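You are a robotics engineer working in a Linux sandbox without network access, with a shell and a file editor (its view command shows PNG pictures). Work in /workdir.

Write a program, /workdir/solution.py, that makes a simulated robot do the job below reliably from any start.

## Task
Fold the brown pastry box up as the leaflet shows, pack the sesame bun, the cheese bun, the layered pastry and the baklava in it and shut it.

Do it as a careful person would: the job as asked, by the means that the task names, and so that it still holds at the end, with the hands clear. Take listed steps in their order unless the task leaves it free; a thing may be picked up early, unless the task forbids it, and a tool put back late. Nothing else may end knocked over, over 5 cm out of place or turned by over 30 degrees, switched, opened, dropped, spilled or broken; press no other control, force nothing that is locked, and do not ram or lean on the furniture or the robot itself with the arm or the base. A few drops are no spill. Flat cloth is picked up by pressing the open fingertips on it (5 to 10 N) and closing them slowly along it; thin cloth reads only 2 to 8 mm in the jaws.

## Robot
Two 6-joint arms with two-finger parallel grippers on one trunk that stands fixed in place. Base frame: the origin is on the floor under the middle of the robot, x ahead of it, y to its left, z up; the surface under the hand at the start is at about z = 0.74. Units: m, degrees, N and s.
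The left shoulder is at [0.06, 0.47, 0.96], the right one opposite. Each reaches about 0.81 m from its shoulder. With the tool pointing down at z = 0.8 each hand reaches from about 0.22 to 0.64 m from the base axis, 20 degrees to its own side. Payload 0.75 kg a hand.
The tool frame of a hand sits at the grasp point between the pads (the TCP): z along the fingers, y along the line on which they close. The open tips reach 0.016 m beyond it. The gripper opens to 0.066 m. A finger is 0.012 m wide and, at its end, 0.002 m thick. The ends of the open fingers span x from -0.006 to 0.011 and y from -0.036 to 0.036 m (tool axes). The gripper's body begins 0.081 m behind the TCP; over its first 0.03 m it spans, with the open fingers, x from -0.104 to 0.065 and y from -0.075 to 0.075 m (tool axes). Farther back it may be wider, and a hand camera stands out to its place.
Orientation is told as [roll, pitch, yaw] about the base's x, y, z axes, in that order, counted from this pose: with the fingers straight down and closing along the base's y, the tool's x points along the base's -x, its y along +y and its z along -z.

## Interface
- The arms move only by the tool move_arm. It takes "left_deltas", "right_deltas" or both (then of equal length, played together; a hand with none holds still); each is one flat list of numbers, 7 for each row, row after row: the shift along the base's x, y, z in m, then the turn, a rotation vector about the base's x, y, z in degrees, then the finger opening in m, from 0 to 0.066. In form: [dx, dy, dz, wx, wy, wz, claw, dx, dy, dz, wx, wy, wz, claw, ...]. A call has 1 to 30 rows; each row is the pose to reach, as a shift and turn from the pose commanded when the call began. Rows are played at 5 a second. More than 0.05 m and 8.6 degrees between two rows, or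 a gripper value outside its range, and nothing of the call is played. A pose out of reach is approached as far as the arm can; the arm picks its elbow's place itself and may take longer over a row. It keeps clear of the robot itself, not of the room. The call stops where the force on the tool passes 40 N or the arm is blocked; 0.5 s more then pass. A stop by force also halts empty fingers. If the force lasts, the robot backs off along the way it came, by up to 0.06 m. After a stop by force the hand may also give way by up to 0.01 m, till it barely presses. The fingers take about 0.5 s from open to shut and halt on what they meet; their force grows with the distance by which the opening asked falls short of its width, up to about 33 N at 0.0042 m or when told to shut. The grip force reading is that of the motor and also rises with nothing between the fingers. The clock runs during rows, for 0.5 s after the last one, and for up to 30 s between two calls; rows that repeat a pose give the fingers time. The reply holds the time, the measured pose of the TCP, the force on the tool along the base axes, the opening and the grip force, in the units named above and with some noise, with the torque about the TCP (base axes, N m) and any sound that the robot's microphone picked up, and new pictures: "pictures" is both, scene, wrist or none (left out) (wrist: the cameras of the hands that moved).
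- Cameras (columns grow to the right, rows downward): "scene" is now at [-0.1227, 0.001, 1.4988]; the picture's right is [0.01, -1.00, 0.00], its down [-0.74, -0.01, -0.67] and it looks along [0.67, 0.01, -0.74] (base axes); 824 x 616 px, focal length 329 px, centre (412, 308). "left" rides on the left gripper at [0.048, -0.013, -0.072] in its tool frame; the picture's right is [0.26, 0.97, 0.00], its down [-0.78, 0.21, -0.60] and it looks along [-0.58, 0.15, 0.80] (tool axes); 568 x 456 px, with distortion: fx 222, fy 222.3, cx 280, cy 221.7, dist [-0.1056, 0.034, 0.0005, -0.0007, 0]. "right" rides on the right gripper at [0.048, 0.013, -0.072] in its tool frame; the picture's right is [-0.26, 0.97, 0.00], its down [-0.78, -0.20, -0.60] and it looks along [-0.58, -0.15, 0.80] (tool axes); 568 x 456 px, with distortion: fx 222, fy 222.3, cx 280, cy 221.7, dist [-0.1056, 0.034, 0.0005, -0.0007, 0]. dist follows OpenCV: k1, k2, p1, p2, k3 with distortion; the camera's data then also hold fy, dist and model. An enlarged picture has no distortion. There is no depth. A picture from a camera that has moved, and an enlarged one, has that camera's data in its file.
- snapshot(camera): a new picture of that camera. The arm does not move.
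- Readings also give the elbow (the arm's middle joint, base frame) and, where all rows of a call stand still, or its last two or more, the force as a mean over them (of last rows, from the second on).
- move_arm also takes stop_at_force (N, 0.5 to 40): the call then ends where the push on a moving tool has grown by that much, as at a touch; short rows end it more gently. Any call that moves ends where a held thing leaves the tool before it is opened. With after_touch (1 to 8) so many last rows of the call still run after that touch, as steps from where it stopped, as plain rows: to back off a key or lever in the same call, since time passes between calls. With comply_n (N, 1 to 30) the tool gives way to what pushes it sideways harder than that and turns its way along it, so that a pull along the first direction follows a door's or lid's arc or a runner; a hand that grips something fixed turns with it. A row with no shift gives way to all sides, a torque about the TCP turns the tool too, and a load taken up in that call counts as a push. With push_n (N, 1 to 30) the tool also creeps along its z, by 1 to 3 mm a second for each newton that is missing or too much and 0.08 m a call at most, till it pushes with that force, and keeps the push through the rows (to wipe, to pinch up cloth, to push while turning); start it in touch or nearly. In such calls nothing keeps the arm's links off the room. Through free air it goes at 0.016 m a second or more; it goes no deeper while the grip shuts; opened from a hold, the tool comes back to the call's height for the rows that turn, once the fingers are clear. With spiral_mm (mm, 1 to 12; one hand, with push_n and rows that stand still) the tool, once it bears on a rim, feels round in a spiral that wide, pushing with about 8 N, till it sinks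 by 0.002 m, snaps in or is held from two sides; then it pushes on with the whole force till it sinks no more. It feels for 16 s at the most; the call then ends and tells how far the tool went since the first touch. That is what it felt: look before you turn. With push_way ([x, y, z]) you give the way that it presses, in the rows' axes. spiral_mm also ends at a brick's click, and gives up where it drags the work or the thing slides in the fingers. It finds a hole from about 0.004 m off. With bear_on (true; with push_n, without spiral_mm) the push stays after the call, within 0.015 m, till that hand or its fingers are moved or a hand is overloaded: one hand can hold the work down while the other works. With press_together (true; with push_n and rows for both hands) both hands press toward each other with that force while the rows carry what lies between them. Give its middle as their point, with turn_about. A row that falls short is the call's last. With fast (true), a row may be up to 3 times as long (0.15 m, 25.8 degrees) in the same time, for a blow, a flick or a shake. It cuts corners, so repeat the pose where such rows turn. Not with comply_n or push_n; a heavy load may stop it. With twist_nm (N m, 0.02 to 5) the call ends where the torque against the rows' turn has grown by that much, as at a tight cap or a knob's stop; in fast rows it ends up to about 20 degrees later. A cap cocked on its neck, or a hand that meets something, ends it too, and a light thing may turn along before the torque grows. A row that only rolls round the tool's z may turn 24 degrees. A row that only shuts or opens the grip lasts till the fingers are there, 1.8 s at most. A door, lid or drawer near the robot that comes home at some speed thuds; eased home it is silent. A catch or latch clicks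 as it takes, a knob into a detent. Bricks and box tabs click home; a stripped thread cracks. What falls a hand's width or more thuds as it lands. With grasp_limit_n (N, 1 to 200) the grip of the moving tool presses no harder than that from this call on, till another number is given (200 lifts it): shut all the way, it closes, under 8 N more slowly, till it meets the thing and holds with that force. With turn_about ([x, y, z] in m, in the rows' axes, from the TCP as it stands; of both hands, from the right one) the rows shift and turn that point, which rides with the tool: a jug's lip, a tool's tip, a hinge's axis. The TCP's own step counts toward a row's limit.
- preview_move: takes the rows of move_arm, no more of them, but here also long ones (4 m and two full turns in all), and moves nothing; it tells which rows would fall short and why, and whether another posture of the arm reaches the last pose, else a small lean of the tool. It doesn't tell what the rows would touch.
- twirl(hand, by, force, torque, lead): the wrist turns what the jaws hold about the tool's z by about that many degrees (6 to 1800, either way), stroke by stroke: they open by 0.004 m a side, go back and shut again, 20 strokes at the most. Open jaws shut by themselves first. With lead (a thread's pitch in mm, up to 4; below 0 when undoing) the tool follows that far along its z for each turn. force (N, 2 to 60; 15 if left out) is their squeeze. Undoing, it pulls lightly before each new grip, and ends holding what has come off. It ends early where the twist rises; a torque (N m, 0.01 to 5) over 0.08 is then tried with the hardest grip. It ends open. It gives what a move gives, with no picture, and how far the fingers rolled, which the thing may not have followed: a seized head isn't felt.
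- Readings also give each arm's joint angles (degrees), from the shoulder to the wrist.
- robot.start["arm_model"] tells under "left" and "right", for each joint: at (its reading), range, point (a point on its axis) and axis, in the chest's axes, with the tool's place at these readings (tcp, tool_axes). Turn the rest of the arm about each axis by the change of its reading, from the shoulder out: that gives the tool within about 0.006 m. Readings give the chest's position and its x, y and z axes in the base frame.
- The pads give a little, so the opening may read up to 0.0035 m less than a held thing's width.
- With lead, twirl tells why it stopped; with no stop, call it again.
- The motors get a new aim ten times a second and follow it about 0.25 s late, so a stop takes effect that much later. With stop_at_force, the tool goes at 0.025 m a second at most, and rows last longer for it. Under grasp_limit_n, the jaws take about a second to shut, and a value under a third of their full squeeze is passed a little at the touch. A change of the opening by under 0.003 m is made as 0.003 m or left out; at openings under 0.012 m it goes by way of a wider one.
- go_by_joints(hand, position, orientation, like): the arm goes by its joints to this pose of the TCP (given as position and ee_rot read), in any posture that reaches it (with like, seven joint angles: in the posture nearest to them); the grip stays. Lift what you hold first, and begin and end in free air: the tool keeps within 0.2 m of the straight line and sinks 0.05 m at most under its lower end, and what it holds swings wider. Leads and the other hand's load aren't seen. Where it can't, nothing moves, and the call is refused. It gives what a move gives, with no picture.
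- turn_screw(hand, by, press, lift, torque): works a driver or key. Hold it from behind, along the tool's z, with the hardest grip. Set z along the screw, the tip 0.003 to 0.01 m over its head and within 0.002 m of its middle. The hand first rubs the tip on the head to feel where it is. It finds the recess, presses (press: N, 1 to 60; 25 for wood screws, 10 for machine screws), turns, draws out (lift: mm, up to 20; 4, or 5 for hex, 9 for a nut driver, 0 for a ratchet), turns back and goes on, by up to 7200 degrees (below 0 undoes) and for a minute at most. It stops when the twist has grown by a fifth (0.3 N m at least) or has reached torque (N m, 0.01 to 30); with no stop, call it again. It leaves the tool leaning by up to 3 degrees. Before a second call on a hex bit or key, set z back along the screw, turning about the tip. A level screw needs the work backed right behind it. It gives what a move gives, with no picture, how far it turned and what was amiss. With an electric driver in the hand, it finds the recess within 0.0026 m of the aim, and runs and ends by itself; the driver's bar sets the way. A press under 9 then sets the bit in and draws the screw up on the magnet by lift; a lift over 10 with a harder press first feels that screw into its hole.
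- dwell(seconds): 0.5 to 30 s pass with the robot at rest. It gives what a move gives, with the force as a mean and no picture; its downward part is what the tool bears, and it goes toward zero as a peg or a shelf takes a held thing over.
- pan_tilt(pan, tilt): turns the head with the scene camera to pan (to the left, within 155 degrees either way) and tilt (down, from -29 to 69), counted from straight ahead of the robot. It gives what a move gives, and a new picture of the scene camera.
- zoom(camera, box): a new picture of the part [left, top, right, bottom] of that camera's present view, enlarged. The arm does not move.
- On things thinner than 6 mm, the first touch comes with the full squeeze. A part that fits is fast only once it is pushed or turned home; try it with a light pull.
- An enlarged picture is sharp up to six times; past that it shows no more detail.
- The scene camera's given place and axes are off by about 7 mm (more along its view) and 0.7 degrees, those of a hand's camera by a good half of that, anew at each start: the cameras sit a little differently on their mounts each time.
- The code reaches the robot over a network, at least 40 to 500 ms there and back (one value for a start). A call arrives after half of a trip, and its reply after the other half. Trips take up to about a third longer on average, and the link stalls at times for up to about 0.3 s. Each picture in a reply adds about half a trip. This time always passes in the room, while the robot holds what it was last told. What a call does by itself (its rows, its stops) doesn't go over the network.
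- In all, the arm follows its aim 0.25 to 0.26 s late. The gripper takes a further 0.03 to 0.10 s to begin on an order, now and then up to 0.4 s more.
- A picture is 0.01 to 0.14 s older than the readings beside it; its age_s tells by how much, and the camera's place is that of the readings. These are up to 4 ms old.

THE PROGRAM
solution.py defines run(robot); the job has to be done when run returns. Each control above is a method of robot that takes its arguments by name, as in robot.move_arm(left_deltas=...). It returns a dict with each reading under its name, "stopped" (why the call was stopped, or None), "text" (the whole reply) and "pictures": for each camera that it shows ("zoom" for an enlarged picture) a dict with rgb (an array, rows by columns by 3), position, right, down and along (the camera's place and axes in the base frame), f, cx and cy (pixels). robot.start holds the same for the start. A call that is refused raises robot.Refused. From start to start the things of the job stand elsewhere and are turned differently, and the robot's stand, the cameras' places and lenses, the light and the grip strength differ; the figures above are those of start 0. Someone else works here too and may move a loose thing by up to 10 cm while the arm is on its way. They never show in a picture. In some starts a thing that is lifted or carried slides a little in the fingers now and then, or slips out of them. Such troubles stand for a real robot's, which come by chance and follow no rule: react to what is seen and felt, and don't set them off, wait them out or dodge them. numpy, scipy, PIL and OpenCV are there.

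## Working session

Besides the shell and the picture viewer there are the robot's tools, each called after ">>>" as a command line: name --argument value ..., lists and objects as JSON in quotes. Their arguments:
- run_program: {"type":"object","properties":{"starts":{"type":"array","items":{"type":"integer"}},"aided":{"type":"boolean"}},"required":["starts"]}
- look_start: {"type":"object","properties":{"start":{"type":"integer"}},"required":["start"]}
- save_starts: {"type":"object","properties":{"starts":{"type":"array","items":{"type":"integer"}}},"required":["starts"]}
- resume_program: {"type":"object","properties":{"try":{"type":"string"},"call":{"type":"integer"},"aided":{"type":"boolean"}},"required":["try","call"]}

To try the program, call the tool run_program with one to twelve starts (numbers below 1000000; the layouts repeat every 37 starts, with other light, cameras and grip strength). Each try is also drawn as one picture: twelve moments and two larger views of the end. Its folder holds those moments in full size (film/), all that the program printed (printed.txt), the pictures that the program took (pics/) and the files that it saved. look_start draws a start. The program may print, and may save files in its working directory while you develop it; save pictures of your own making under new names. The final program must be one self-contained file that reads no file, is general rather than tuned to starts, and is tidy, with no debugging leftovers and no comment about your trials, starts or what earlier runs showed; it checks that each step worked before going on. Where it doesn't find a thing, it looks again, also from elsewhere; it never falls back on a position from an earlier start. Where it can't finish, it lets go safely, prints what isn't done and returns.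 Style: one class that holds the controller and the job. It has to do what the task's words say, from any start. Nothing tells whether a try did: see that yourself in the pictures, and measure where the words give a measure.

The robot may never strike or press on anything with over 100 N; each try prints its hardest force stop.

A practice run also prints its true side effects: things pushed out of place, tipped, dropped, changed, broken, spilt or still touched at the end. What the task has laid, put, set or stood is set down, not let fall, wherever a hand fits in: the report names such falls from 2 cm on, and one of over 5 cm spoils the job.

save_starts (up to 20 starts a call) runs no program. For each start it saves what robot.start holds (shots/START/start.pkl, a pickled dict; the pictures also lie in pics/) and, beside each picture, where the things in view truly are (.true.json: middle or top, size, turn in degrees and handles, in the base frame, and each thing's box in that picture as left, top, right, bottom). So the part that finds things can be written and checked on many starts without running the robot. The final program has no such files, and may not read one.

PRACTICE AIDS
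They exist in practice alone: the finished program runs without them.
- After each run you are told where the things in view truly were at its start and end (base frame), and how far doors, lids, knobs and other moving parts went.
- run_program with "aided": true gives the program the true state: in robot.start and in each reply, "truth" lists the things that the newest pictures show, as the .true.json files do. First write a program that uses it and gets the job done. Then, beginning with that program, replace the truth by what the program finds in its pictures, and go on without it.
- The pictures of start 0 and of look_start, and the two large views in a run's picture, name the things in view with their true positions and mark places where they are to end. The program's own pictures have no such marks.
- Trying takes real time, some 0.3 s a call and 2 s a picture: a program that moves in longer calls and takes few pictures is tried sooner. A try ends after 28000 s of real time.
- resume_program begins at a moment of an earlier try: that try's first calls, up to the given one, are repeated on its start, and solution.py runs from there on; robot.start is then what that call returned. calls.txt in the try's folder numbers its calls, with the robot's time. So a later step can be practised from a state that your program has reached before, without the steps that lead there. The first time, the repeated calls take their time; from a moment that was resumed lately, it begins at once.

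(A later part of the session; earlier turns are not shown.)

```bash
cd /workdir && sed -n 1,330p src/d_job.py
```

```text
    # ------------------------------------------------------------ holding and sliding the box

    def hover(self, hand, p, R, gap, finger=0, watch=False):
        """Brings the tip to p from above; with watch, only if the box is still where it was."""
        height = self.clear_height(hand)
        if self.hands[hand].p[2] < height - 0.005:
            self.lift(hand)
        self.steer_finger(hand, finger)
        above = vec(p[0], p[1], max(p[2], height))
        self.travel({hand: dict(p=above, R=self.eased(hand, above, R, gap), gap=gap)})
        if watch:
            self.confirm_box()
        self.move({hand: dict(p=p, R=self.eased(hand, p, R, gap))}, hold=1)
        self.settle(hand)

    def confirm_box(self):
        before = self.box
        self.look()
        if apart(before, self.box) > 0.008:
            raise Setback("the box has been moved")

    def press_down(self, hand, x, y, R, force, gap=0.0, height=CARD):
        """Sets the fingertips on the card and leaves them pressing."""
        self.steer_finger(hand, 0)
        spot = self.at(x, y, height + self.tip_clearance(hand, R))
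        self.hover(hand, spot + 0.014 * Z, R, gap, watch=True)
        self.move({hand: [dict(p=spot), dict(push=-force / 2 * Z), dict(push=-force * Z)]}, step=0.005)

    def pressing(self, hand):
        return self.hands[hand].push[2] < -8

    def crowding(self, place, spare):
        """How deep the box at (x, y, yaw), with further points that need room, would reach into other things."""
        points = apply(flat_pose(*place), np.vstack([card_points(np.eye(4), self.folds)[::2], *spare]))
        return np.maximum(0.012 - room_at(self.room, points), 0).max()

    def station(self, xs, ys, spare=()):
        """The free place that is nearest to the first x and y; the others are their bounds."""
        places = [vec(x, y, 0) for x in np.arange(xs[1], xs[2] + 0.001, 0.005) for y in np.arange(ys[1], ys[2] + 0.001, 0.005)]
        return min(places, key=lambda place: 8 * self.crowding(place, spare) + np.hypot(place[0] - xs[0], place[1] - ys[0]))

    def route(self, goal):
        """Motions of the box step by step to a goal, on a way bent round what is in between."""
        start = place_of(self.box)
        shares = np.linspace(0, 1, 3 + int(apart(self.box, flat_pose(*goal)) / 0.025))[1:, None]
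        routes = [(start + (goal - start) * shares + vec(x, y, 0) * np.sin(np.pi * shares), np.hypot(x, y))
                  for x in (0, -0.03, 0.03) for y in (0, -0.02, 0.02, 0.04)]
        places = min(routes, key=lambda route: np.mean([self.crowding(place, ()) for place in route[0]]) + route[1] / 40)[0]
        return [flat_pose(*place) @ np.linalg.inv(self.box) for place in places]

    def dragging_spot(self, hand, goal):
        """Where and how a fingertip presses on the flat blank to drag it; None if the arm does not reach that far."""
        y = 0.18 if hand == LEFT else -0.168
        x = np.clip(0.36 - self.at(0, y)[0], -0.04, 0.055)
        ends = [self.at(x, y), apply(flat_pose(*goal), vec(x, y, 0))]
        try:
            return x, y, self.reaching(hand, ends, 45 if hand == LEFT else 20)
        except Setback:
            return None

    def drag(self, goal, force=9):
        """It takes both hands to turn the flat blank; the left one alone can only draw it nearer."""
        start = place_of(self.box)
        goal = start + (goal - start) * min(1, 0.11 / apart(self.box, flat_pose(*goal)))
        spots = {hand: spot for hand in MIRROR for spot in [self.dragging_spot(hand, goal)] if spot}
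        if len(spots) < 2:
            goal[2] = start[2]
        paths = {}
        for hand, spot in spots.items():
            self.press_down(hand, *spot, force)
        for hand in spots:
            first = self.hands[hand].p
            track = [first] + [first + CREEP * (apply(motion, first) - first) for motion in self.route(goal)]
            paths[hand] = [dict(p=b, push=force * (0.45 * unit(b - a) - Z)) for a, b in zip(track, track[1:])]
            paths[hand].append(dict(push=-force * Z))
        self.move(paths, step=0.04)
        self.box = flat_pose(*goal)
        self.lift(*spots)

    def grip_wall(self, p, R, force=20):
        self.hover(LEFT, p, R, 0.026, watch=True)
        self.move({LEFT: dict(gap=0.0)}, hold=5, grasp_limit_n=force)

    def release_wall(self):
        self.move({LEFT: [dict(push=NONE), dict(gap=0.026), {}]}, hold=1)
        self.park(LEFT)

    def lead(self, goal):
        """Slides the box by one of its standing sides."""
        self.park(RIGHT)
        e, state = -1 if self.folds[SIDE[-1]] > 75 and self.box[0, 3] > 0.44 else 1, self.hands[LEFT]
        spot = self.at(e * (SIDE_X + 0.04 * cos_sin(self.folds[SIDE[e]])[0]), 0, 0.04)
        self.grip_wall(spot, self.eased(LEFT, spot, self.leaning(0, 0, 90), 0))
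        self.move({LEFT: [dict(p=apply(motion, state.p), R=motion[:3, :3] @ state.R) for motion in self.route(goal)]},
                  step=0.015, twist=4, hold=2)
        self.box = flat_pose(*goal)
        self.release_wall()

    def bring_to(self, goal, slack=0.012):
        """Slides the box to a place unless it is there already."""
        for _ in range(7):
            if apart(self.box, flat_pose(*goal)) < slack:
                return
            if self.folds[SIDE[1]] > 75:
                self.lead(goal)
            else:
                self.drag(goal)
            self.look()
        if apart(self.box, flat_pose(*goal)) > 2 * slack:
            raise Setback("the box does not slide to where it is needed")

    def hold_floor(self):
        """Presses on the floor between the raised sides, with the left hand leaning away from the right one."""
        if not self.pressing(LEFT) or np.linalg.norm(self.in_box(self.tip(LEFT)) - vec(0, 0.026, 0)) > 0.011:
            self.press_down(LEFT, 0, 0.026, self.leaning(10, 22, 90), 18)
            self.look()

    def until(self, done, action, tries, trouble):
        """Repeats an action, which ends with a look at its outcome, until it is done."""
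        for _ in range(tries):
            if done():
                return
            try:
                action()
            except Setback as setback:
                print(f"Starting over, as {setback}.")
                self.let_go()
                self.take_stock()
        if not done():
            raise Setback(trouble)

    def take_stock(self):
        """Looks at the box after a step was broken off, with the creases in question that were being folded."""
        if self.room is not None:
            self.look(*self.questions)

    def check(self, *hands):
        """Parks the hands and looks at the creases that are being folded."""
        self.park(*hands)
        self.look(*self.questions)

    # ------------------------------------------------------------ sides and ears

    def tipped(self, p, R, hinge, out, tilt):
        """A grip that is given in the box's frame, once the floor is tipped about one of its creases."""
        turned = turn(tilt * np.cross(Z, out))
        return dict(p=self.at(*(hinge + turned @ (p - hinge))), R=self.box[:3, :3] @ turned @ R)

    def crease_by_tipping(self, hinge, out, spot, lean, R):
        """The right hand keeps a flat panel on the table while the left one tips the floor up by the far side."""
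        self.park(LEFT)
        self.press_down(RIGHT, *spot, self.leaning(*lean, -90), 20)
        self.look()
        grip = vec(SIDE_X + 0.04 * cos_sin(self.folds[SIDE[1]])[0], 0.05, 0.04), R
        self.grip_wall(**self.tipped(*grip, hinge, out, 0))
        self.move({LEFT: [self.tipped(*grip, hinge - 0.002 * out, out, tilt) for tilt in range(5, 51, 5)]}, hold=20)
        self.move({LEFT: [self.tipped(*grip, hinge, out, tilt) for tilt in range(45, 19, -5)]})
        self.move({RIGHT: [dict(push=NONE), dict(p=self.hands[RIGHT].p - 0.08 * self.hands[RIGHT].R[:, 2])]})
        self.move({LEFT: [self.tipped(*grip, hinge, out, tilt) for tilt in (15, 10, 6, 3, 0)]})
        self.release_wall()
        self.check(RIGHT)

    def pry(self, e, y, force):
        """Pushes one open finger against the edge of a low side and lifts the edge by friction."""
        R, inward, length = self.leaning(e * 8, 0, 90), self.way(-e, 0), 0.0535
        finger, rest = -int(np.sign(R[:, 1] @ inward)), max(self.folds[SIDE[e]], 0)
        self.steer_finger(LEFT, finger)
        c0, s0 = cos_sin(rest)
        below = min(length * s0, 0.012)
        down = -5 * Z if below < 0.012 else NONE
        edge = self.at(e * (SIDE_X + length * c0 - 0.14 * below), y, length * s0 - below + self.tip_clearance(LEFT, R))
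        self.hover(LEFT, edge - inward * 0.01 + 0.014 * Z, R, FULL_GAP, finger)
        holding = self.hands[RIGHT].push
        self.move({LEFT: [dict(p=edge - inward * 0.01), dict(push=down), dict(p=edge),
                          dict(push=inward * force / 2 + down), dict(push=inward * force + 0.8 * down)],
                   RIGHT: [{}, {}, {}, dict(push=holding - inward * force / 4), dict(push=holding - inward * force / 2)]},
                  step=0.005)
        start = self.tip(LEFT)
        arc = [dict(p=start, push=force * inward)]
        for k, (c, s) in enumerate(zip(*cos_sin(np.linspace(rest, min(rest + 40, 55), 9)[1:]))):
            arc.append(dict(p=start + length * ((c0 - c) * inward + (s - s0) * Z), push=np.interp(k, (3, 7), (force, 6)) * inward))
        self.move({LEFT: arc, RIGHT: [{}] * 6 + [dict(push=holding)]}, hold=1)
        if self.miss(LEFT) @ inward < 0.009:
            return True
        self.move({LEFT: [dict(push=NONE), dict(p=edge - inward * 0.012 + 0.05 * Z)]})
        self.lift(LEFT)
        self.look(angles_of(SIDE[e], 0, 45), hands=[LEFT])
        return False

    def behind(self, hinge, out, radius, angle, force=2.0):
        """A fingertip behind a panel that it pushes over, round a crease of the floor."""
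        c, s = cos_sin(angle)
        along, normal = c * out + s * Z, c * Z - s * out
        return dict(p=self.at(*(hinge + along * radius + (Z - normal) * CARD / 2)), push=force * self.way(*normal))

    def raise_side(self, e):
        """Folds a side nearly flat onto the floor, since the crease gives back two fifths of it."""
        self.questions = angles_of(SIDE[e], 0, 114), angles_of(EAR[e, 1], -69, 30), angles_of(EAR[e, -1], -69, 30)
        if e > 0:
            self.bring_to(self.station((0.355, 0.33, 0.37), (0.17, 0.16, 0.205), [vec(0.16, 0, 0)]))
        else:
            self.bring_to(self.station((0.4, 0.395, 0.41), (0.165, 0.15, 0.185)), 0.007)
        if e < 0 and self.folds[SIDE[e]] < 15:
            return self.crease_by_tipping(-SIDE_X * X, -X, (-0.107, -0.05), (-4, -30), self.leaning(0, 0, -90, False))
        self.park(LEFT)
        x, y, lean = (-0.018, -0.04, (0, -32)) if e > 0 else (0.018, -0.075, (-5, -32))
        self.press_down(RIGHT, x, y, self.reaching(RIGHT, [self.at(x, y)], 0, lean, 0.586), 22)
        self.look()
        hinge, out, rest = vec(e * SIDE_X, 0.005, 0), e * X, self.folds[SIDE[e]]
        if rest > 45:
            R = self.leaning(e * 8, 0, 90)
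            spot = hinge + out * (WALL * max(cos_sin(rest)[0], 0.2) + 0.014) + Z * max(0.006, 0.044 * cos_sin(rest - 25)[1])
            self.hover(LEFT, self.at(*spot), R, 0.06, int(np.sign(R[:, 1] @ self.way(*out))))
        elif not any(self.pry(e, hinge[1], np.interp(self.folds[SIDE[e]], (12, 20), (force, 6))) for force in (16, 18, 18, 18)):
            raise Setback("the side could not be lifted")
        path = [dict(self.behind(hinge + 0.02 * share * Y, out, 0.044, angle), gap=0.06 - 0.04 * share)
                for angle in np.linspace(max(rest, 52), 136, 10) for share in [np.interp(angle, (55, 110), (0, 1))]]
        hinge = hinge + 0.02 * Y
        path += [self.behind(hinge, out, 0.044, angle, force) for angle, force in ((143, 6), (150, 10), (150, 10), (157, 13), (163, 16))]
        self.move({LEFT: path}, hold=22)
        self.move({LEFT: [self.behind(hinge, out, 0.046, angle, 0) for angle in (150, 135, 120, 105, 90, 78)]})
        self.folds[[SIDE[e], EAR[e, 1], EAR[e, -1]]] = 94, -40, -40
        self.check(LEFT, RIGHT)

    def raise_sides(self):
        for e in (1, -1):
            self.until(lambda: self.folds[SIDE[e]] > 86, lambda: self.raise_side(e), 6, "a side does not stay up")

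    def on_panel(self, panel, angles, point, along, normal):
        """Tip and tool for jaws that straddle a panel at a point, all given in the flat blank."""
        T = panel_poses(self.box, with_angles(self.folds, angles))[panel]
        return dict(p=apply(T, point), R=T[:3, :3] @ tool_axes(along, normal))

    def on_ear(self, e, f, angle, side=94):
        """Jaws that straddle an ear from above; the hand's camera swings round the far side."""
        c, s = cos_sin(np.interp(angle, (60, 100), (24, 0)) if f < 0 else 0)
        return self.on_panel(EAR[e, f], {EAR[e, f]: angle, SIDE[e]: side}, vec(e * 0.118, f * 0.125, 0), vec(-e * c, f * s, 0), -f * Z)

    def fold_ear(self, e, f):
        self.questions = angles_of(SIDE[e], 69, 108), angles_of(EAR[e, f], -69, 114)
        if not self.pressing(RIGHT):
            self.bring_to(self.station((0.395, 0.355, 0.4), (0.175, 0.17, 0.215), [vec(0.13, 0, 0)]), 0.018)
            self.park(LEFT)
            self.press_down(RIGHT, 0, -0.19, self.leaning(0, -28, -90), 16, 0.05)
            self.look()
        rest, top = self.folds[EAR[e, f]], 158 if f > 0 else 154
        start = max(rest, 15)
        grip, spot = self.on_ear(e, f, start), self.on_ear(e, f, rest, self.folds[SIDE[e]])["p"]
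        self.hover(LEFT, spot + 0.04 * Z, grip["R"], 0.045)
        self.move({LEFT: [dict(p=spot), dict(p=grip["p"], gap=0.0)]}, step=0.015, hold=4, grasp_limit_n=12)
        self.move({LEFT: [self.on_ear(e, f, angle) for angle in np.linspace(start, top, 19)[1:]]}, twist=8.2, hold=12)
        back = [self.on_ear(e, f, angle) for angle in np.linspace(top, 0.56 * top, 10)[1:]]
        self.move({LEFT: back + [dict(gap=0.02), {}, dict(p=back[-1]["p"] + 0.07 * Z)]}, twist=8.2)
        self.folds[EAR[e, f]] = 0.56 * top
        self.check(LEFT)

    def fold_ears(self):
        for e, f in ((1, 1), (-1, 1), (1, -1), (-1, -1)):
            self.until(lambda: self.folds[EAR[e, f]] > 76, lambda: self.fold_ear(e, f), 4, "an ear does not stay in")
        self.park(RIGHT)

    # ------------------------------------------------------------ front wall

    def across_front(self, outward, sideways=0):
        """Tool that closes across the front wall, leaning out from the wall and along it."""
        return self.box[:3, :3] @ turn(outward * X) @ turn(sideways * Y) @ self.leaning(0, 0, 0, False)

    def crease_front_wall(self):
        self.questions = [front_angles(np.arange(0, 60, 1.5), ((0, 0), (5, 5)))]
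        self.bring_to(self.station((0.35, 0.335, 0.36), (0.145, 0.125, 0.165)), 0.014)
        self.crease_by_tipping(-END_Y * Y, -Y, (-0.015, -0.118), (0, -30), self.leaning(0, 30, 90, False))

    def roll_pose(self, front, over, lean, reach):
        """One fingertip on the inner wall near its end, the other behind the front wall."""
        top = min(0.8 * over, 90)
        folds = with_angles(self.folds, {FRONT: front, TOP: top, INNER: over - top})
        p, (c, s) = apply(panel_poses(np.eye(4), folds)[INNER], vec(0, -0.152 - reach, -CARD / 2)), cos_sin(over)
        slack = np.interp(over, (135, 165), (0.008, 0.001))
        gap = min((p[1] + END_Y + CARD / 2 + slack) / cos_sin(lean)[0], 0.064) if over > 80 else min(p[2] / 1.2, 0.064)
        push = self.way(0, c, -s) * np.interp(over, (20, 60, 140, 165), (0, 4, 4, 0))
        return dict(p=self.at(*p), R=self.across_front(lean, np.interp(lean, (0, 30), (-32, 0))), gap=gap, push=push)

    def roll_inner_wall(self):
        """Rolls the inner wall over the ears and squeezes it against the front wall."""
        self.questions = [front_angles(range(15, 97, 3), [(top, inner) for top in (5, 30, 55, 75, 90) for inner in range(5, 110, 10)])]
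        self.bring_to(self.station((0.35, 0.335, 0.36), (0.145, 0.125, 0.165)), 0.016)
        self.hold_floor()
        stages = ((12, 35, 0.042), (35, 35, 0.043), (55, 34, 0.043), (75, 32, 0.043), (90, 26, 0.042), (105, 18, 0.042),
                  (120, 10, 0.042), (135, 5, 0.042), (150, 2, 0.042), (160, 0, 0.04), (170, 0, 0.036), (180, 0, 0.032))
        front, over = self.folds[FRONT], self.folds[TOP] + self.folds[INNER]
        stages = stages[sum(stage[0] < over - 5 for stage in stages[1:5]):]
        front -= np.interp(front, (20, 55), (12, 0))
        start = self.roll_pose(front, *stages[0])
        self.hover(RIGHT, start["p"] + self.way(0, -1, stages[0][0] / 60) * 0.018, start["R"], start["gap"], 1)
        self.move({RIGHT: [self.roll_pose(angle, *stages[0]) for angle in (*np.arange(front + 4, 84, 8), 88)]}, step=0.015)
        path = [self.roll_pose(90, *stage) for stage in stages[1:] for _ in range(1 + (stage[0] >= 120))]
        self.move({RIGHT: path}, step=0.01, twist=6, grasp_limit_n=200)
        self.move({RIGHT: dict(gap=0.004)}, hold=5)
        squeezed = self.hands[RIGHT].p
        self.move({RIGHT: [dict(gap=0.012, p=squeezed + self.way(0, 0.002)), {}, {},
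                           dict(push=NONE, gap=0.025, p=squeezed + self.way(0, 0.008)), {}]})
        self.folds[[FRONT, TOP, INNER]] = 90, 75, 103
        self.check(LEFT, RIGHT)

    def seat_tabs(self, force):
        """Draws the inner wall down between light jaws, then presses on the wall's top to square it."""
        self.grip_wall(self.at(0, -0.088, 0.026), self.across_front(0), force)
        self.move({LEFT: dict(p=self.hands[LEFT].p - 0.012 * Z, push=-force * Z)}, step=0.003, hold=2)
        self.release_wall()
        self.press_down(RIGHT, 0, -0.082, self.leaning(0, -30, -90), 15, 0.06, height=WALL + CARD)
        self.move({RIGHT: [dict(push=-force * Z) for force in (20, 20, 24, 24, 28)]}, hold=5)
        self.check(RIGHT)
        self.locked = self.clicks >= 2

    def front_is_rolled(self):
        return self.folds[FRONT] > 82 and self.folds[TOP] + self.folds[INNER] > 160

    def build_front_wall(self):
        forces = iter((5, 8, 12, 15))
        self.until(lambda: self.folds[FRONT] > 15, self.crease_front_wall, 4, "the front wall does not take a crease")
        self.until(self.front_is_rolled, self.roll_inner_wall, 4, "the inner wall does not stay rolled over")
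        self.until(lambda: self.locked, lambda: self.seat_tabs(next(forces)), 4, "the tabs do not click into their slots")
        self.folds[[FRONT, TOP, INNER, *SIDE.values()]] = 90

    # ------------------------------------------------------------ back wall and lid

    def rise(self):
        return self.folds[BACK] + self.folds[LID]
```

```bash
cd /workdir && sed -n 330,640p src/d_job.py; cat src/dev.py ex/full.py mk2.py lg.sh
```

```text
    def on_front_wall(self, tilt):
        """Jaws across the rolled wall, with the tray tipped about its back edge."""
        grip = self.tipped(vec(0, -0.088, 0.03), self.leaning(0, 0, 0, False), END_Y * Y, Y, tilt)
        return dict(grip, p=grip["p"] + min(tilt / 5000, 0.003) * Z)

    def crease_back_wall(self):
        """Tips the empty tray against the flat lid, so that the lid stands off the table afterwards."""
        self.questions = [lid_angles(0, 45)]
        self.bring_to(self.station((0.35, 0.335, 0.37), (0.15, 0.135, 0.17)), 0.02)
        self.grip_wall(**self.on_front_wall(0))
        self.move({LEFT: [self.on_front_wall(tilt) for tilt in range(5, 66, 5)]}, hold=8)
        self.move({LEFT: [self.on_front_wall(tilt) for tilt in (*range(60, 5, -5), 7, 4, 2, 0)]})
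        self.release_wall()
        self.folds[BACK] = 17
        self.check()

    def hold_front_wall(self):
        if not self.pressing(RIGHT):
            self.bring_to(self.station((0.35, 0.335, 0.37), (0.14, 0.13, 0.16)), 0.024)
            self.press_down(RIGHT, 0, -0.087, self.leaning(0, -47, -90), 16, 0.06, height=WALL + CARD)
            self.look()

    def behind_lid(self, rise, reach, lean):
        """A fingertip on the outer face of the lid, with the back wall as far up as it goes before the lid bends."""
        back = min(rise, np.interp(rise, (0, 20, 100), (0, 12, 90)))
        T = panel_poses(self.box, with_angles(self.folds, {BACK: back, LID: rise - back}))[LID]
        return dict(p=apply(T, vec(0, LID_START + reach, -CARD / 2)), R=self.leaning(0, lean, 0))

    def raise_lid(self):
        """Gets a finger under the lid and pushes it up until the back wall stands."""
        self.questions = [lid_angles(0, 100)]
        self.hold_front_wall()
        rest = np.clip(self.rise() - 5, 6, 30)
        start = self.behind_lid(rest, 0.245, 30)
        self.hover(LEFT, start["p"], start["R"], FULL_GAP, 1)
        stages = ((rest + 2, 0.215, 30), (rest + 14, 0.205, 30), (48, 0.195, 30), (58, 0.18, 25), (72, 0.165, 12),
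                  (86, 0.16, 0), (100, 0.16, 0), (115, 0.165, 0), (126, 0.165, 0))
        rising = [self.behind_lid(*stage) for stage in stages]
        self.move({LEFT: rising}, hold=12)
        self.move({LEFT: rising[:2:-1]})
        self.move({LEFT: dict(p=self.hands[LEFT].p - 0.085 * self.hands[LEFT].R[:, 2])})
        self.folds[[BACK, LID]] = 37, 15
        self.check(LEFT)

    def against(self, panel, angles, y, R, off=0.0):
        """The edges of both fingertips on the outer face of the lid or the flap."""
        T = panel_poses(self.box, with_angles(self.folds, angles))[panel]
        return dict(p=apply(T, vec(0, y, -CARD / 2 - off - TIP_HALF_WIDTH * abs(R[:, 0] @ T[:3, 2]))), R=R)

    def on_lid(self, back, lid, reach, lean=15, off=0.0):
        return self.against(LID, {BACK: back, LID: lid}, LID_START + reach, self.leaning(0, lean, 90), off)

    def get_behind_lid(self):
        """Brings the left hand behind the raised lid; gives its way from there, on which the back wall stands up first."""
        back, lid = self.folds[[BACK, LID]]
        start = self.on_lid(back, lid, 0.15, 60, 0.02)
        self.hover(LEFT, start["p"] - 0.075 * start["R"][:, 2], start["R"], 0.04)
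        self.hands[LEFT].trim = np.zeros(6)
        stages = [(back, lid, 0.13, 60), (45, 25, 0.1, 50), (58, 28, 0.07, 40), (68, 28, 0.04, 32), (80, 30, 0.025, 25),
                  (90, 32, 0.025, 20), (90, 32, 0.025, 20), (90, 45, 0.03), (90, 52, 0.05), (90, 60, 0.09)]
        return [start] + [self.on_lid(*stage) for stage in stages if stage[0] >= back]

    def crease_lid(self):
        """Folds the lid well over the tray, so that it stays about upright afterwards."""
        self.questions = [lid_angles(30, 110)]
        self.hold_front_wall()
        path = self.get_behind_lid() + [self.on_lid(90, 65, 0.11)]
        self.move({LEFT: path}, step=0.02, hold=12)
        self.move({LEFT: path[::-1]})
        self.folds[[BACK, LID]] = 44, 32
        self.check(LEFT)

    def raise_back_wall(self):
        self.until(lambda: self.rise() > 10, self.crease_back_wall, 3, "the back wall does not take a crease")
        self.until(lambda: self.rise() > 42, self.raise_lid, 4, "the back wall does not come up")
        self.until(lambda: self.rise() > 64, self.crease_lid, 3, "the back wall does not stay up")

    def on_wing(self, e, angle, slant, back=0.0):
        """Jaws that straddle a wing from above, slanted away from the lid."""
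        c, s = cos_sin(slant)
        along, point = vec(-e * s, -c, 0), vec(e * (LID_X + np.interp(slant, (20, 45), (0.028, 0.035))), 0.285, 0)
        return self.on_panel(WING[e], {WING[e]: angle}, point - along * back, along, -e * Z)

    def fold_wing(self, e):
        """A first, steep grip folds the wing most of the way; only a slanted one can take it nearly flat."""
        self.questions = lid_angles(max(self.rise() - 20, 0), self.rise() + 20), angles_of(WING[e], -12, 114), angles_of(FLAP, -60, 30)
        self.hold_front_wall()
        rest = self.folds[WING[e]]
        slant, top, force = (20, 136, 20) if rest < 55 else (45, 162, 200)
        self.hover(LEFT, **self.on_wing(e, rest, slant, 0.042), gap=0.04 if rest < 55 else 0.03)
        self.move({LEFT: [self.on_wing(e, rest, slant), dict(gap=0.0)]}, step=0.02, hold=4, grasp_limit_n=force)
        self.move({LEFT: [self.on_wing(e, angle, slant) for angle in np.linspace(rest, top, 18)[1:]]}, twist=8.2, hold=12)
        sprung = 0.555 * top
        back = [self.on_wing(e, angle, slant) for angle in np.linspace(top, sprung, 10)[1:]]
        self.move({LEFT: back + [dict(gap=0.016), {}, self.on_wing(e, sprung, slant, 0.045)]}, twist=8.2)
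        self.folds[WING[e]] = sprung
        self.check(LEFT)

    def fold_wings(self):
        for e in (-1, 1):
            self.until(lambda: self.folds[WING[e]] > 87, lambda: self.fold_wing(e), 6, "a wing does not stay folded")

    def on_flap(self, angle, back=0.0):
        """Jaws that straddle the flap from its edge; they lower the lid as they turn, to spare the wrist."""
        lowered = {panel: np.interp(angle, (60, 120), (self.folds[panel], low)) for panel, low in ((BACK, 28), (LID, 8))}
        return self.on_panel(FLAP, {FLAP: angle, **lowered}, vec(0, LID_END + 0.026 + back, 0), -Y, -Z)

    def bend_flap(self):
        self.questions = lid_angles(15, 85), angles_of(FLAP, -60, 114)
        self.hold_front_wall()
        rest = min(self.folds[FLAP], 70)
        self.hover(LEFT, **self.on_flap(rest, 0.04), gap=0.04)
        self.move({LEFT: [self.on_flap(rest), dict(gap=0.0)]}, step=0.02, hold=4, grasp_limit_n=200)
        self.move({LEFT: [self.on_flap(angle) for angle in np.linspace(rest, 146, 24)[1:]]}, twist=8.2, hold=12)
        back = [self.on_flap(angle) for angle in np.linspace(146, 80, 9)[1:]]
        self.move({LEFT: back + [dict(gap=0.03), {}, self.on_flap(80, 0.04)]}, twist=8.2)
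        self.folds[[FLAP, BACK]] = 82, 28
        self.check(LEFT)

    def fold_flap(self):
        self.until(lambda: self.folds[FLAP] > 70, self.bend_flap, 4, "the flap does not stay folded")
        self.park(RIGHT)

    # ------------------------------------------------------------ packing

    def lies_in_box(self, pastry):
        return np.abs(self.in_box(vec(*pastry.xy, TABLE))[:2]).max() < SIDE_X - 0.012

    def count_pastries(self):
        """Finds the pastries: first in and beside the box, then farther off, then with the right hand's camera."""
        def add(view, middle, span):
            for pastry in find_pastries(view, middle, span):
                same = [other for other in found if other.kind is pastry.kind or np.linalg.norm(other.xy - pastry.xy) < 0.035]
                if len(same) < 1 + (pastry.kind is BUN) and all(np.linalg.norm(other.xy - pastry.xy) > 0.035 for other in found):
                    found.append(pastry)

        found, areas = [], [(self.at(0, 0), 0.075), (vec(0.42, -0.22), 0.24), (vec(0.42, 0.05), 0.24), (vec(0.65, -0.2), 0.24)]
        for middle, span in areas:
            if len(found) < 4:
                add(self.area_view(middle, span), middle, span)
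        for middle in (self.at(0, -0.02), self.at(0, -0.18), vec(0.3, -0.15), vec(0.3, -0.3), vec(0.48, -0.25)):
            if len(found) < 4:
                spot = vec(*middle[:2], TABLE + 0.14)
                self.travel({RIGHT: dict(p=spot, R=self.reaching(RIGHT, [spot], -90, (0, -15)), gap=FULL_GAP)}, hold=2)
                add(self.hand_view(RIGHT), middle, 0.09)
        return found

    def free_place(self, pastry, packed):
        """The pastry's own place in the box or, if another has come to lie there, the roomiest one."""
        def room(xy):
            sizes = [(other.kind.width + pastry.kind.width, other.kind.length + pastry.kind.length) for other in packed]
            return min([(np.abs(self.in_box(vec(*other.xy, TABLE))[:2] - xy) - np.array(size) / 2).max()
                        for other, size in zip(packed, sizes)] + [0.008])

        own = [xy for kind, xy in PLACES_IN_BOX if kind is pastry.kind]
        limit = vec(0.057, 0.068) - vec(pastry.kind.width, pastry.kind.length) / 2
        grid = [limit * (x, y) for x in np.linspace(-1, 1, 9) for y in np.linspace(-1, 1, 13)]
        return max(own + grid, key=lambda xy: room(xy) - 0.05 * min(np.linalg.norm(xy - spot) for spot in own))

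    def carry_path(self, pastry, place, R, swing, tip_by):
        """Waypoints from a grasp to the place in the box: low over the table, and high only over the wall."""
        start, end = vec(*pastry.xy, TABLE + 0.012), self.at(*place, 0.013 + 0.03 * abs(np.sin(np.radians(tip_by))))
        axis = unit(np.cross(Z, shoulder(RIGHT) - start))
        near = np.abs(self.in_box(start)[:2]).max() < 0.16
        before = self.at(place[0] / 2, -0.15, 0.056 + 0.026 * near)
        path = [dict(p=start + (before[2] - start[2]) * Z * up, R=turn(tip_by * axis) @ turn(swing * Z) @ R) for up in (0, 1)]
        path += [dict(p=before + (path[1]["p"] - before) * left, R=turn(tip_by * left * axis) @ turn(swing * left * Z) @ R)
                 for left in np.linspace(1, 0, 9)[1:]]
        return path + [dict(p=vec(*p[:2], TABLE + 0.082), R=R) for p in (before, end)] + [dict(p=end, R=R)]

    def plan_carry(self, pastry, place):
        """Of the ways that the arm can go, the one that tips the pastry and turns the joints least."""
        options, spot = [], self.at(*place, 0.013)
        for facing in (90, -90):
            for lean in (0, 8, 16, 24):
                R = self.reaching(RIGHT, [spot, spot + 0.07 * Z], facing, (0, -lean), 0.592)
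                for swing in (pastry.yaw - yaw_of(self.box)) % 180 + np.arange(-360, 360, 180):
                    for tip_by in (0, 7, -7, 14, -14, 21, 28):
                        path = self.carry_path(pastry, place, R, swing, tip_by)
                        postures = [self.posture(RIGHT, row["p"], row["R"], 0.05) for row in path]
                        if any(q is None for q in postures) or min(-row["R"][2, 2] for row in path) < cos_sin(33)[0]:
                            continue
                        steps = np.degrees(np.abs(np.diff(postures, axis=0)))
                        if steps.max() < 60 and np.abs(postures)[:, 5].max() < np.radians(165) and all(
                                clear_of_platform(row["p"], row["R"]) and wrist_reach(RIGHT, row["p"], row["R"]) < 0.594 for row in path):
                            options.append((abs(tip_by) + steps.sum() / 100 + lean / 10, R, swing, tip_by))
                            break
        if not options:
            raise Setback(f"the {pastry.kind.name} is out of reach")
        return min(options, key=lambda option: option[0])[1:]

    def look_down_on(self, pastry, grasp, height):
        """The pastry as the hand's camera sees it from above the grasp."""
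        self.move({RIGHT: dict(p=grasp["p"] + height * Z, R=grasp["R"])}, hold=2)
        self.settle(RIGHT)
        for seen in find_pastries(self.hand_view(RIGHT), pastry.xy, 0.02):
            if seen.kind is pastry.kind:
                return seen
        raise Setback(f"the {pastry.kind.name} is no longer where it was")

    def pack_one(self, pastry, place):
        R, swing, tip_by = self.plan_carry(pastry, place)
        grasp = self.carry_path(pastry, place, R, swing, tip_by)[0]
        self.hover(RIGHT, grasp["p"] + 0.088 * Z, grasp["R"], FULL_GAP)
        for height in (0.075, 0.04):
            seen = self.look_down_on(pastry, grasp, height)
            pastry, swing = seen, swing + (seen.yaw - pastry.yaw + 90) % 180 - 90
            grasp, *path, end = self.carry_path(pastry, place, R, swing, tip_by)
        self.move({RIGHT: [dict(grasp, p=grasp["p"] + 0.035 * Z), grasp]}, step=0.012, hold=1)
        self.move({RIGHT: dict(gap=0.0)}, hold=6, grasp_limit_n=2.5)
        if self.gap(RIGHT) < 0.6 * pastry.kind.width:
            raise Setback(f"the jaws missed the {pastry.kind.name}")
        self.hands[RIGHT].trim = np.zeros(6)
        self.move({RIGHT: path}, carrying=True, hold=1)
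        self.settle(RIGHT)
        if self.gap(RIGHT) < 0.5 * pastry.kind.width:
            raise Setback(f"the {pastry.kind.name} has slipped out")
        self.move({RIGHT: end}, step=0.015, hold=2, carrying=True)
        self.move({RIGHT: dict(gap=pastry.kind.width + 0.006)}, hold=2)
        self.move({RIGHT: dict(p=end["p"] + 0.08 * Z)}, step=0.02)

    def pack_next(self):
        """Packs the next pastry in the task's order: the redder bun has the sesame."""
        self.bring_to(self.station((0.35, 0.33, 0.36), (0.1, 0.08, 0.115)), 0.01)
        self.check(LEFT, RIGHT)
        pastries = self.count_pastries()
        self.packed = [pastry for pastry in pastries if self.lies_in_box(pastry)]
        waiting = [pastry for pastry in pastries if not self.lies_in_box(pastry)]
        if waiting:
            pastry = min(waiting, key=lambda p: (-p.kind.width, -p.redness))
            self.pack_one(pastry, self.free_place(pastry, self.packed))
        elif len(pastries) < 4:
            raise Setback("a pastry is not in sight")

    def pack(self):
        self.questions = [lid_angles(max(self.rise() - 12, 0), self.rise() + 12)]
        self.until(lambda: len(self.packed) == 4, self.pack_next, 14, "not all four pastries are in the box")

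    # ------------------------------------------------------------ shutting

    def before_flap(self, lid, angle, reach=0.034, off=0.0):
        return self.against(FLAP, {BACK: 90, LID: lid, FLAP: angle}, LID_END + reach, self.leaning(0, -50, -90), off)

    def close_lid(self):
        """The left hand stands the back wall up and lowers the lid; the right one stops the tray, then tucks the flap in."""
        self.questions = [lid_angles(15, 186)]
        self.bring_to(self.station((0.35, 0.33, 0.36), (0.1, 0.08, 0.115)), 0.02)
        self.hover(RIGHT, self.at(0, -0.108, 0.03), self.leaning(0, -50, -90), 0.05, watch=True)
        self.move({RIGHT: dict(p=self.at(0, -0.0975, 0.03))}, hold=1)
        self.move({LEFT: self.get_behind_lid() + [self.on_lid(90, 68, 0.12)]}, step=0.02, hold=1)
        self.expect_lid_to_yield()
        self.settle(LEFT)
        self.move({LEFT: {}}, hold=1)
        self.folds[[BACK, LID]] = 90, 68
        self.look(angles_of(LID, 54, 81))
        self.move({RIGHT: [dict(p=self.at(0, -0.115, 0.035)), dict(p=self.at(0, -0.125, 0.08)), self.before_flap(68, 78, off=0.008)]},
                  step=0.02, hold=1)
        self.settle(RIGHT)
        self.move({RIGHT: [self.before_flap(68, angle) for angle in (80, 90, 100, 110, 120)]}, step=0.008, hold=1)
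        self.move({LEFT: [self.on_lid(90, angle, 0.12) for angle in (72, 76, 80)],
                   RIGHT: [self.before_flap(72, 120), self.before_flap(76, 120, 0.027)]}, step=0.005, hold=1)
        self.move({RIGHT: [dict(p=self.at(0, -0.11, 0.075)), dict(p=self.at(0, -0.15, 0.12))]})
        self.move({LEFT: [self.on_lid(90, angle, 0.15) for angle in (85, 90)]}, step=0.005, hold=2)
        self.expect_lid_to_yield()
        self.move({LEFT: [self.on_lid(90, 91, 0.15), dict(push=-5 * Z), dict(push=-10 * Z)]}, step=0.005, hold=6)
        self.move({LEFT: [dict(push=NONE), self.on_lid(90, 82, 0.15)]}, step=0.003, hold=2)
        self.folds[[BACK, LID, FLAP]] = 90, 91, 90
        self.check(LEFT, RIGHT)

    def expect_lid_to_yield(self):
        if self.miss(LEFT)[2] > 0.012:
            raise Setback("the lid has landed on a wall")

    def shut(self):
        self.until(lambda: self.rise() > 175, self.close_lid, 5, "the lid does not stay shut")

    # ------------------------------------------------------------ the job

    def get_ready(self):
        self.until(lambda: self.room is not None, self.calibrate, 3, "the flat box could not be measured")

    def steps(self):
        return (("finding the box", self.get_ready), ("raising the sides", self.raise_sides), ("folding the ears in", self.fold_ears),
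                ("building the front wall", self.build_front_wall), ("raising the back wall", self.raise_back_wall),
                ("folding the wings", self.fold_wings), ("folding the flap", self.fold_flap),
                ("packing the pastries", self.pack), ("shutting the lid", self.shut))

    def run(self):
        steps = self.steps()
        for k, (_, step) in enumerate(steps):
            try:
                step()
            except Setback as setback:
                self.let_go()
                print(f"Stopped, as {setback}. Not done: {', '.join(name for name, _ in steps[k:])}.")
                return
        print("The box is folded, packed and shut.")


def run(robot):
    PastryBoxJob(robot).run()


# ======================= DEV ONLY
import pickle, base64, builtins, sys, traceback, time
np.set_printoptions(precision=1,suppress=True,linewidth=220)
def print(*a):
    with open('log.txt','a') as f: builtins.print(*a,file=f)
TN={'front wall':FRONT,'wall top':TOP,'inner wall':INNER,'back wall':BACK,'lid':LID,'lid flap':FLAP,'right side':7,'left side':8,'right lid wing':9,'left lid wing':10,'right front ear':11,'right back ear':12,'left front ear':13,'left back ear':14}
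SN=['B','fw','top','in','bw','lid','flap','S+','S-','W+','W-','E+f','E+b','E-f','E-b']
class Dev(PastryBoxJob):
    def __init__(s,robot):
        s.n=0; s.T={}; s.quiet=False
        if STATE:
            import zlib; d=pickle.loads(zlib.decompress(base64.b64decode(STATE))); s.__dict__.update(d); s.robot=robot; s.reading={**s.reading,**robot.start}
        else: super().__init__(robot)
        s.note(robot.start)
    def mark(s,name):
        d={k:v for k,v in s.__dict__.items() if k not in('robot',)}
        d['reading']={k:v for k,v in s.reading.items() if k not in('pictures','truth')}; d['head']={**s.head,'rgb':np.zeros_like(s.head['rgb'])[:,:,:3]}
        import zlib
        open('state_%s.txt'%name,'w').write('%d %s'%(s.n,base64.b64encode(zlib.compress(pickle.dumps(d))).decode())); print('=====',name,'call',s.n,'t',s.reading['t'])
    def note(s,r):
        for t in r.get('truth') or []: s.T[t['name'].replace('brown pastry box ','')]={**t,'n':s.n}
    def call(s,control,**kw):
        s.n+=1; r=super().call(control,**kw); s.note(r)
        snd=[l for l in r['text'].split('\n') if 'sound' in l.lower() or 'click' in l.lower()]
        if snd: print('SOUND',snd)
        if r.get('stopped') or 'short' in r['text']: print('STOPPED',r.get('stopped'),[l for l in r['text'].split('\n') if 'short' in l])
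        return r
    def move(s,paths,**kw):
        try: return super().move(paths,**kw)
        finally:
            fr=sys._getframe(1)
            if not s.quiet and s.box is not None and fr.f_code.co_name not in('park','lift','calibrate','travel'): s.show('%s:%d'%(fr.f_code.co_name,fr.f_lineno),paths)
    def show(s,tag,hs=MIRROR):
        for h in hs:
            A=s.box[:3,:3]; print(f'[{s.n}]',tag,h[0],'B',s.in_box(s.tip(h))*1000,'err',s.miss(h)@A*1000,'F',np.array(s.reading[h+'_ft_force'])@A,'g %.1f'%(s.gap(h)*1000),'q',np.round(np.degrees(s.joints(h))).astype(int))
    def truth(s,tag='',fit=None):
        b=s.T.get('brown pastry box',{}); yaw=turn_between(s.box[:3,:3],np.eye(3))[2]
        print('  >',tag,'[%d]'%s.n,'true',b.get('centre'),b.get('yaw'),'tilt',b.get('tilt'),'est-true',(s.box[:2,3]-b['centre'][:2])*1000 if b else s.box[:2,3]*1000,'%.1f'%yaw,'q %.2f'%fit.quality if fit else '',
          ' '.join('%s=%.*f%s%s'%(SN[i],int(i in (1,2,3)),s.T[k]['now'],'' if s.T[k]['n']>=s.n-2 else '?','' if s.T[k]['now']==s.folds[i] else '/%.0f'%s.folds[i]) for k,i in TN.items() if k in s.T and (abs(s.T[k]['now'])>0.9 or abs(s.folds[i])>.9)))
    def resync(s,h):
        p=s.hands[h].sent[0]; super().resync(h)
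        if s.hands[h].sent[0] is not p: print('RESYNC',h,(s.hands[h].sent[0]-p)*1e3)
    def true_fold(s,i): return s.T[[k for k in TN if TN[k]==i][0]]['now']
    def cheat(s):
        for k,i in TN.items():
            if k in s.T: s.folds[i]=s.T[k]['now']
    def look(s,*a,**kw):
        fit=super().look(*a,**kw); s.truth('look:'+sys._getframe(1).f_code.co_name,fit); return fit
    def peek(s,tag=''):
        v=s.box_view(); s.cheat()
        b=s.T.get('brown pastry box',{})
        fit=fit_box([v],s.box,s.folds,(0.02,0.02,1e-4,.01,.01,5),reaches=(30,20,12,8,5,3,3))
        if fit.quality>.5: s.box=flat_pose(*fit.pose[:2,3],turn_between(fit.pose[:3,:3],np.eye(3))[2])
        s.truth(tag,fit)
    def glance(s,tag=''):
        s.box_view(); s.truth(tag)
    def measure_shot(s,view,fit):
        print('shot',view.camera,'q %.2f hits %d'%(fit.quality,fit.hits),None if view.q is None else np.round(np.degrees(view.q))); return PastryBoxJob.measure_shot(view,fit)
    def solve_calibration(s,shots):
        s.sol=None; r=super().solve_calibration(shots); s.sol=(r.cost,np.sqrt(np.diag(np.linalg.inv(r.jac.T@r.jac))),np.linalg.norm(r.fun[30:].reshape(-1,6),axis=1)); return r
    def count_pastries(s):
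        f=super().count_pastries()
        print('  pastries',[(p.kind.name[:3],'%.2f'%p.match,'r%.2f'%p.redness,s.near(p)) for p in f]); return f
    def look_down_on(s,*a):
        p=super().look_down_on(*a); print('  down',p.kind.name,'%.2f'%p.match,s.near(p)); return p
    def near(s,p):
        c=[(np.linalg.norm(p.xy-t['centre'][:2]),k,t) for k,t in s.T.items() if k in('sesame bun','cheese bun','layered pastry','baklava')]
        if not c: return np.round(s.in_box(vec(*p.xy,TABLE))[:2]*1000)
        _,k,t=min(c,key=lambda x:x[0]); return '%s %s dyaw %.0f B%s'%(k[:3],(p.xy-t['centre'][:2])*1000,(p.yaw-t['yaw']+90)%180-90,s.in_box(np.array(t['centre']))*1000)
    def plan_carry(s,*a):
        r=super().plan_carry(*a); print('  carry',a[0].kind.name,a[1]*1000,'swing %.0f tip %d'%r[1:],'tool',r[0][:,2]*100); return r
    def bring_to(s,goal,*a):
        print('  bring_to',goal*(1000,1000,1),'from',place_of(s.box)*(1000,1000,1)); super().bring_to(goal,*a)
    def calibrate(s):
        super().calibrate(); print('cal cost %.1f'%s.sol[0],s.sol[2])
        for h in MIRROR: print(h,np.degrees(s.joint_offset[h]),s.mount[h]*[1e3,1e3,1e3,1,1,1])
        print('scene',s.mount[SCENE]*[1e3,1e3,1e3,1,1,1]); s.truth('cal')
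def run(robot):
    b=Dev(robot)
    try: experiment(b)
    except Exception: print(traceback.format_exc())
def close_up(b,hand,pt,half,name):
    v=b.hand_view(hand); c=np.clip(project(v,pt[None])[0],half+1,np.array([567,455])-half)
    r=b.call('zoom',camera=hand,box=[int(c[0]-half),int(c[1]-half*.8),int(c[0]+half),int(c[1]+half*.8)])
    cv2.imwrite(name,(255*(r['pictures']['zoom']['rgb'][::-1,::-1,2::-1]/255)**.5).astype(np.uint8))
def experiment(b):
    steps=b.steps()
    for i in range(getattr(b,'k',0),len(steps)):
        b.k=i; b.mark('s%d'%i)
        try: steps[i][1]()
        except Setback as e:
            print('FAILED',steps[i][0],e); b.let_go(); b.glance('end'); return
    b.k=len(steps); b.mark('end'); b.glance('end'); print('DONE t',b.reading['t'])
import sys,glob
# mk2.py EXP [RUN STAGE]
parts=sorted(glob.glob('src/[a-z]_*.py'))+['src/dev.py','ex/%s.py'%sys.argv[1]]; st='None'
if len(sys.argv)>2:
    d='runs/'+sys.argv[2]; n,b=open('%s/state_%s.txt'%(d,sys.argv[3])).read().split(); st=repr(b); print('resume',d,'call',n)
open('solution.py','w').write(''.join(open(p).read() for p in parts)+'STATE=%s\n'%st)
#!/bin/bash
# lg.sh RUN FROM [hide] [width] : log from a mark on
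sed -n "/$2/,\$p" /workdir/runs/$1/log.txt | grep -Ev "^shot|^left|^right|^scene|hover:|look:confirm${3:+|$3}" | sed -E 's/ +/ /g; s/\[ /[/g; s/ tilt 0//; s/, 0.74[12]\]/]/' | cut -c1-${4:-170}
```

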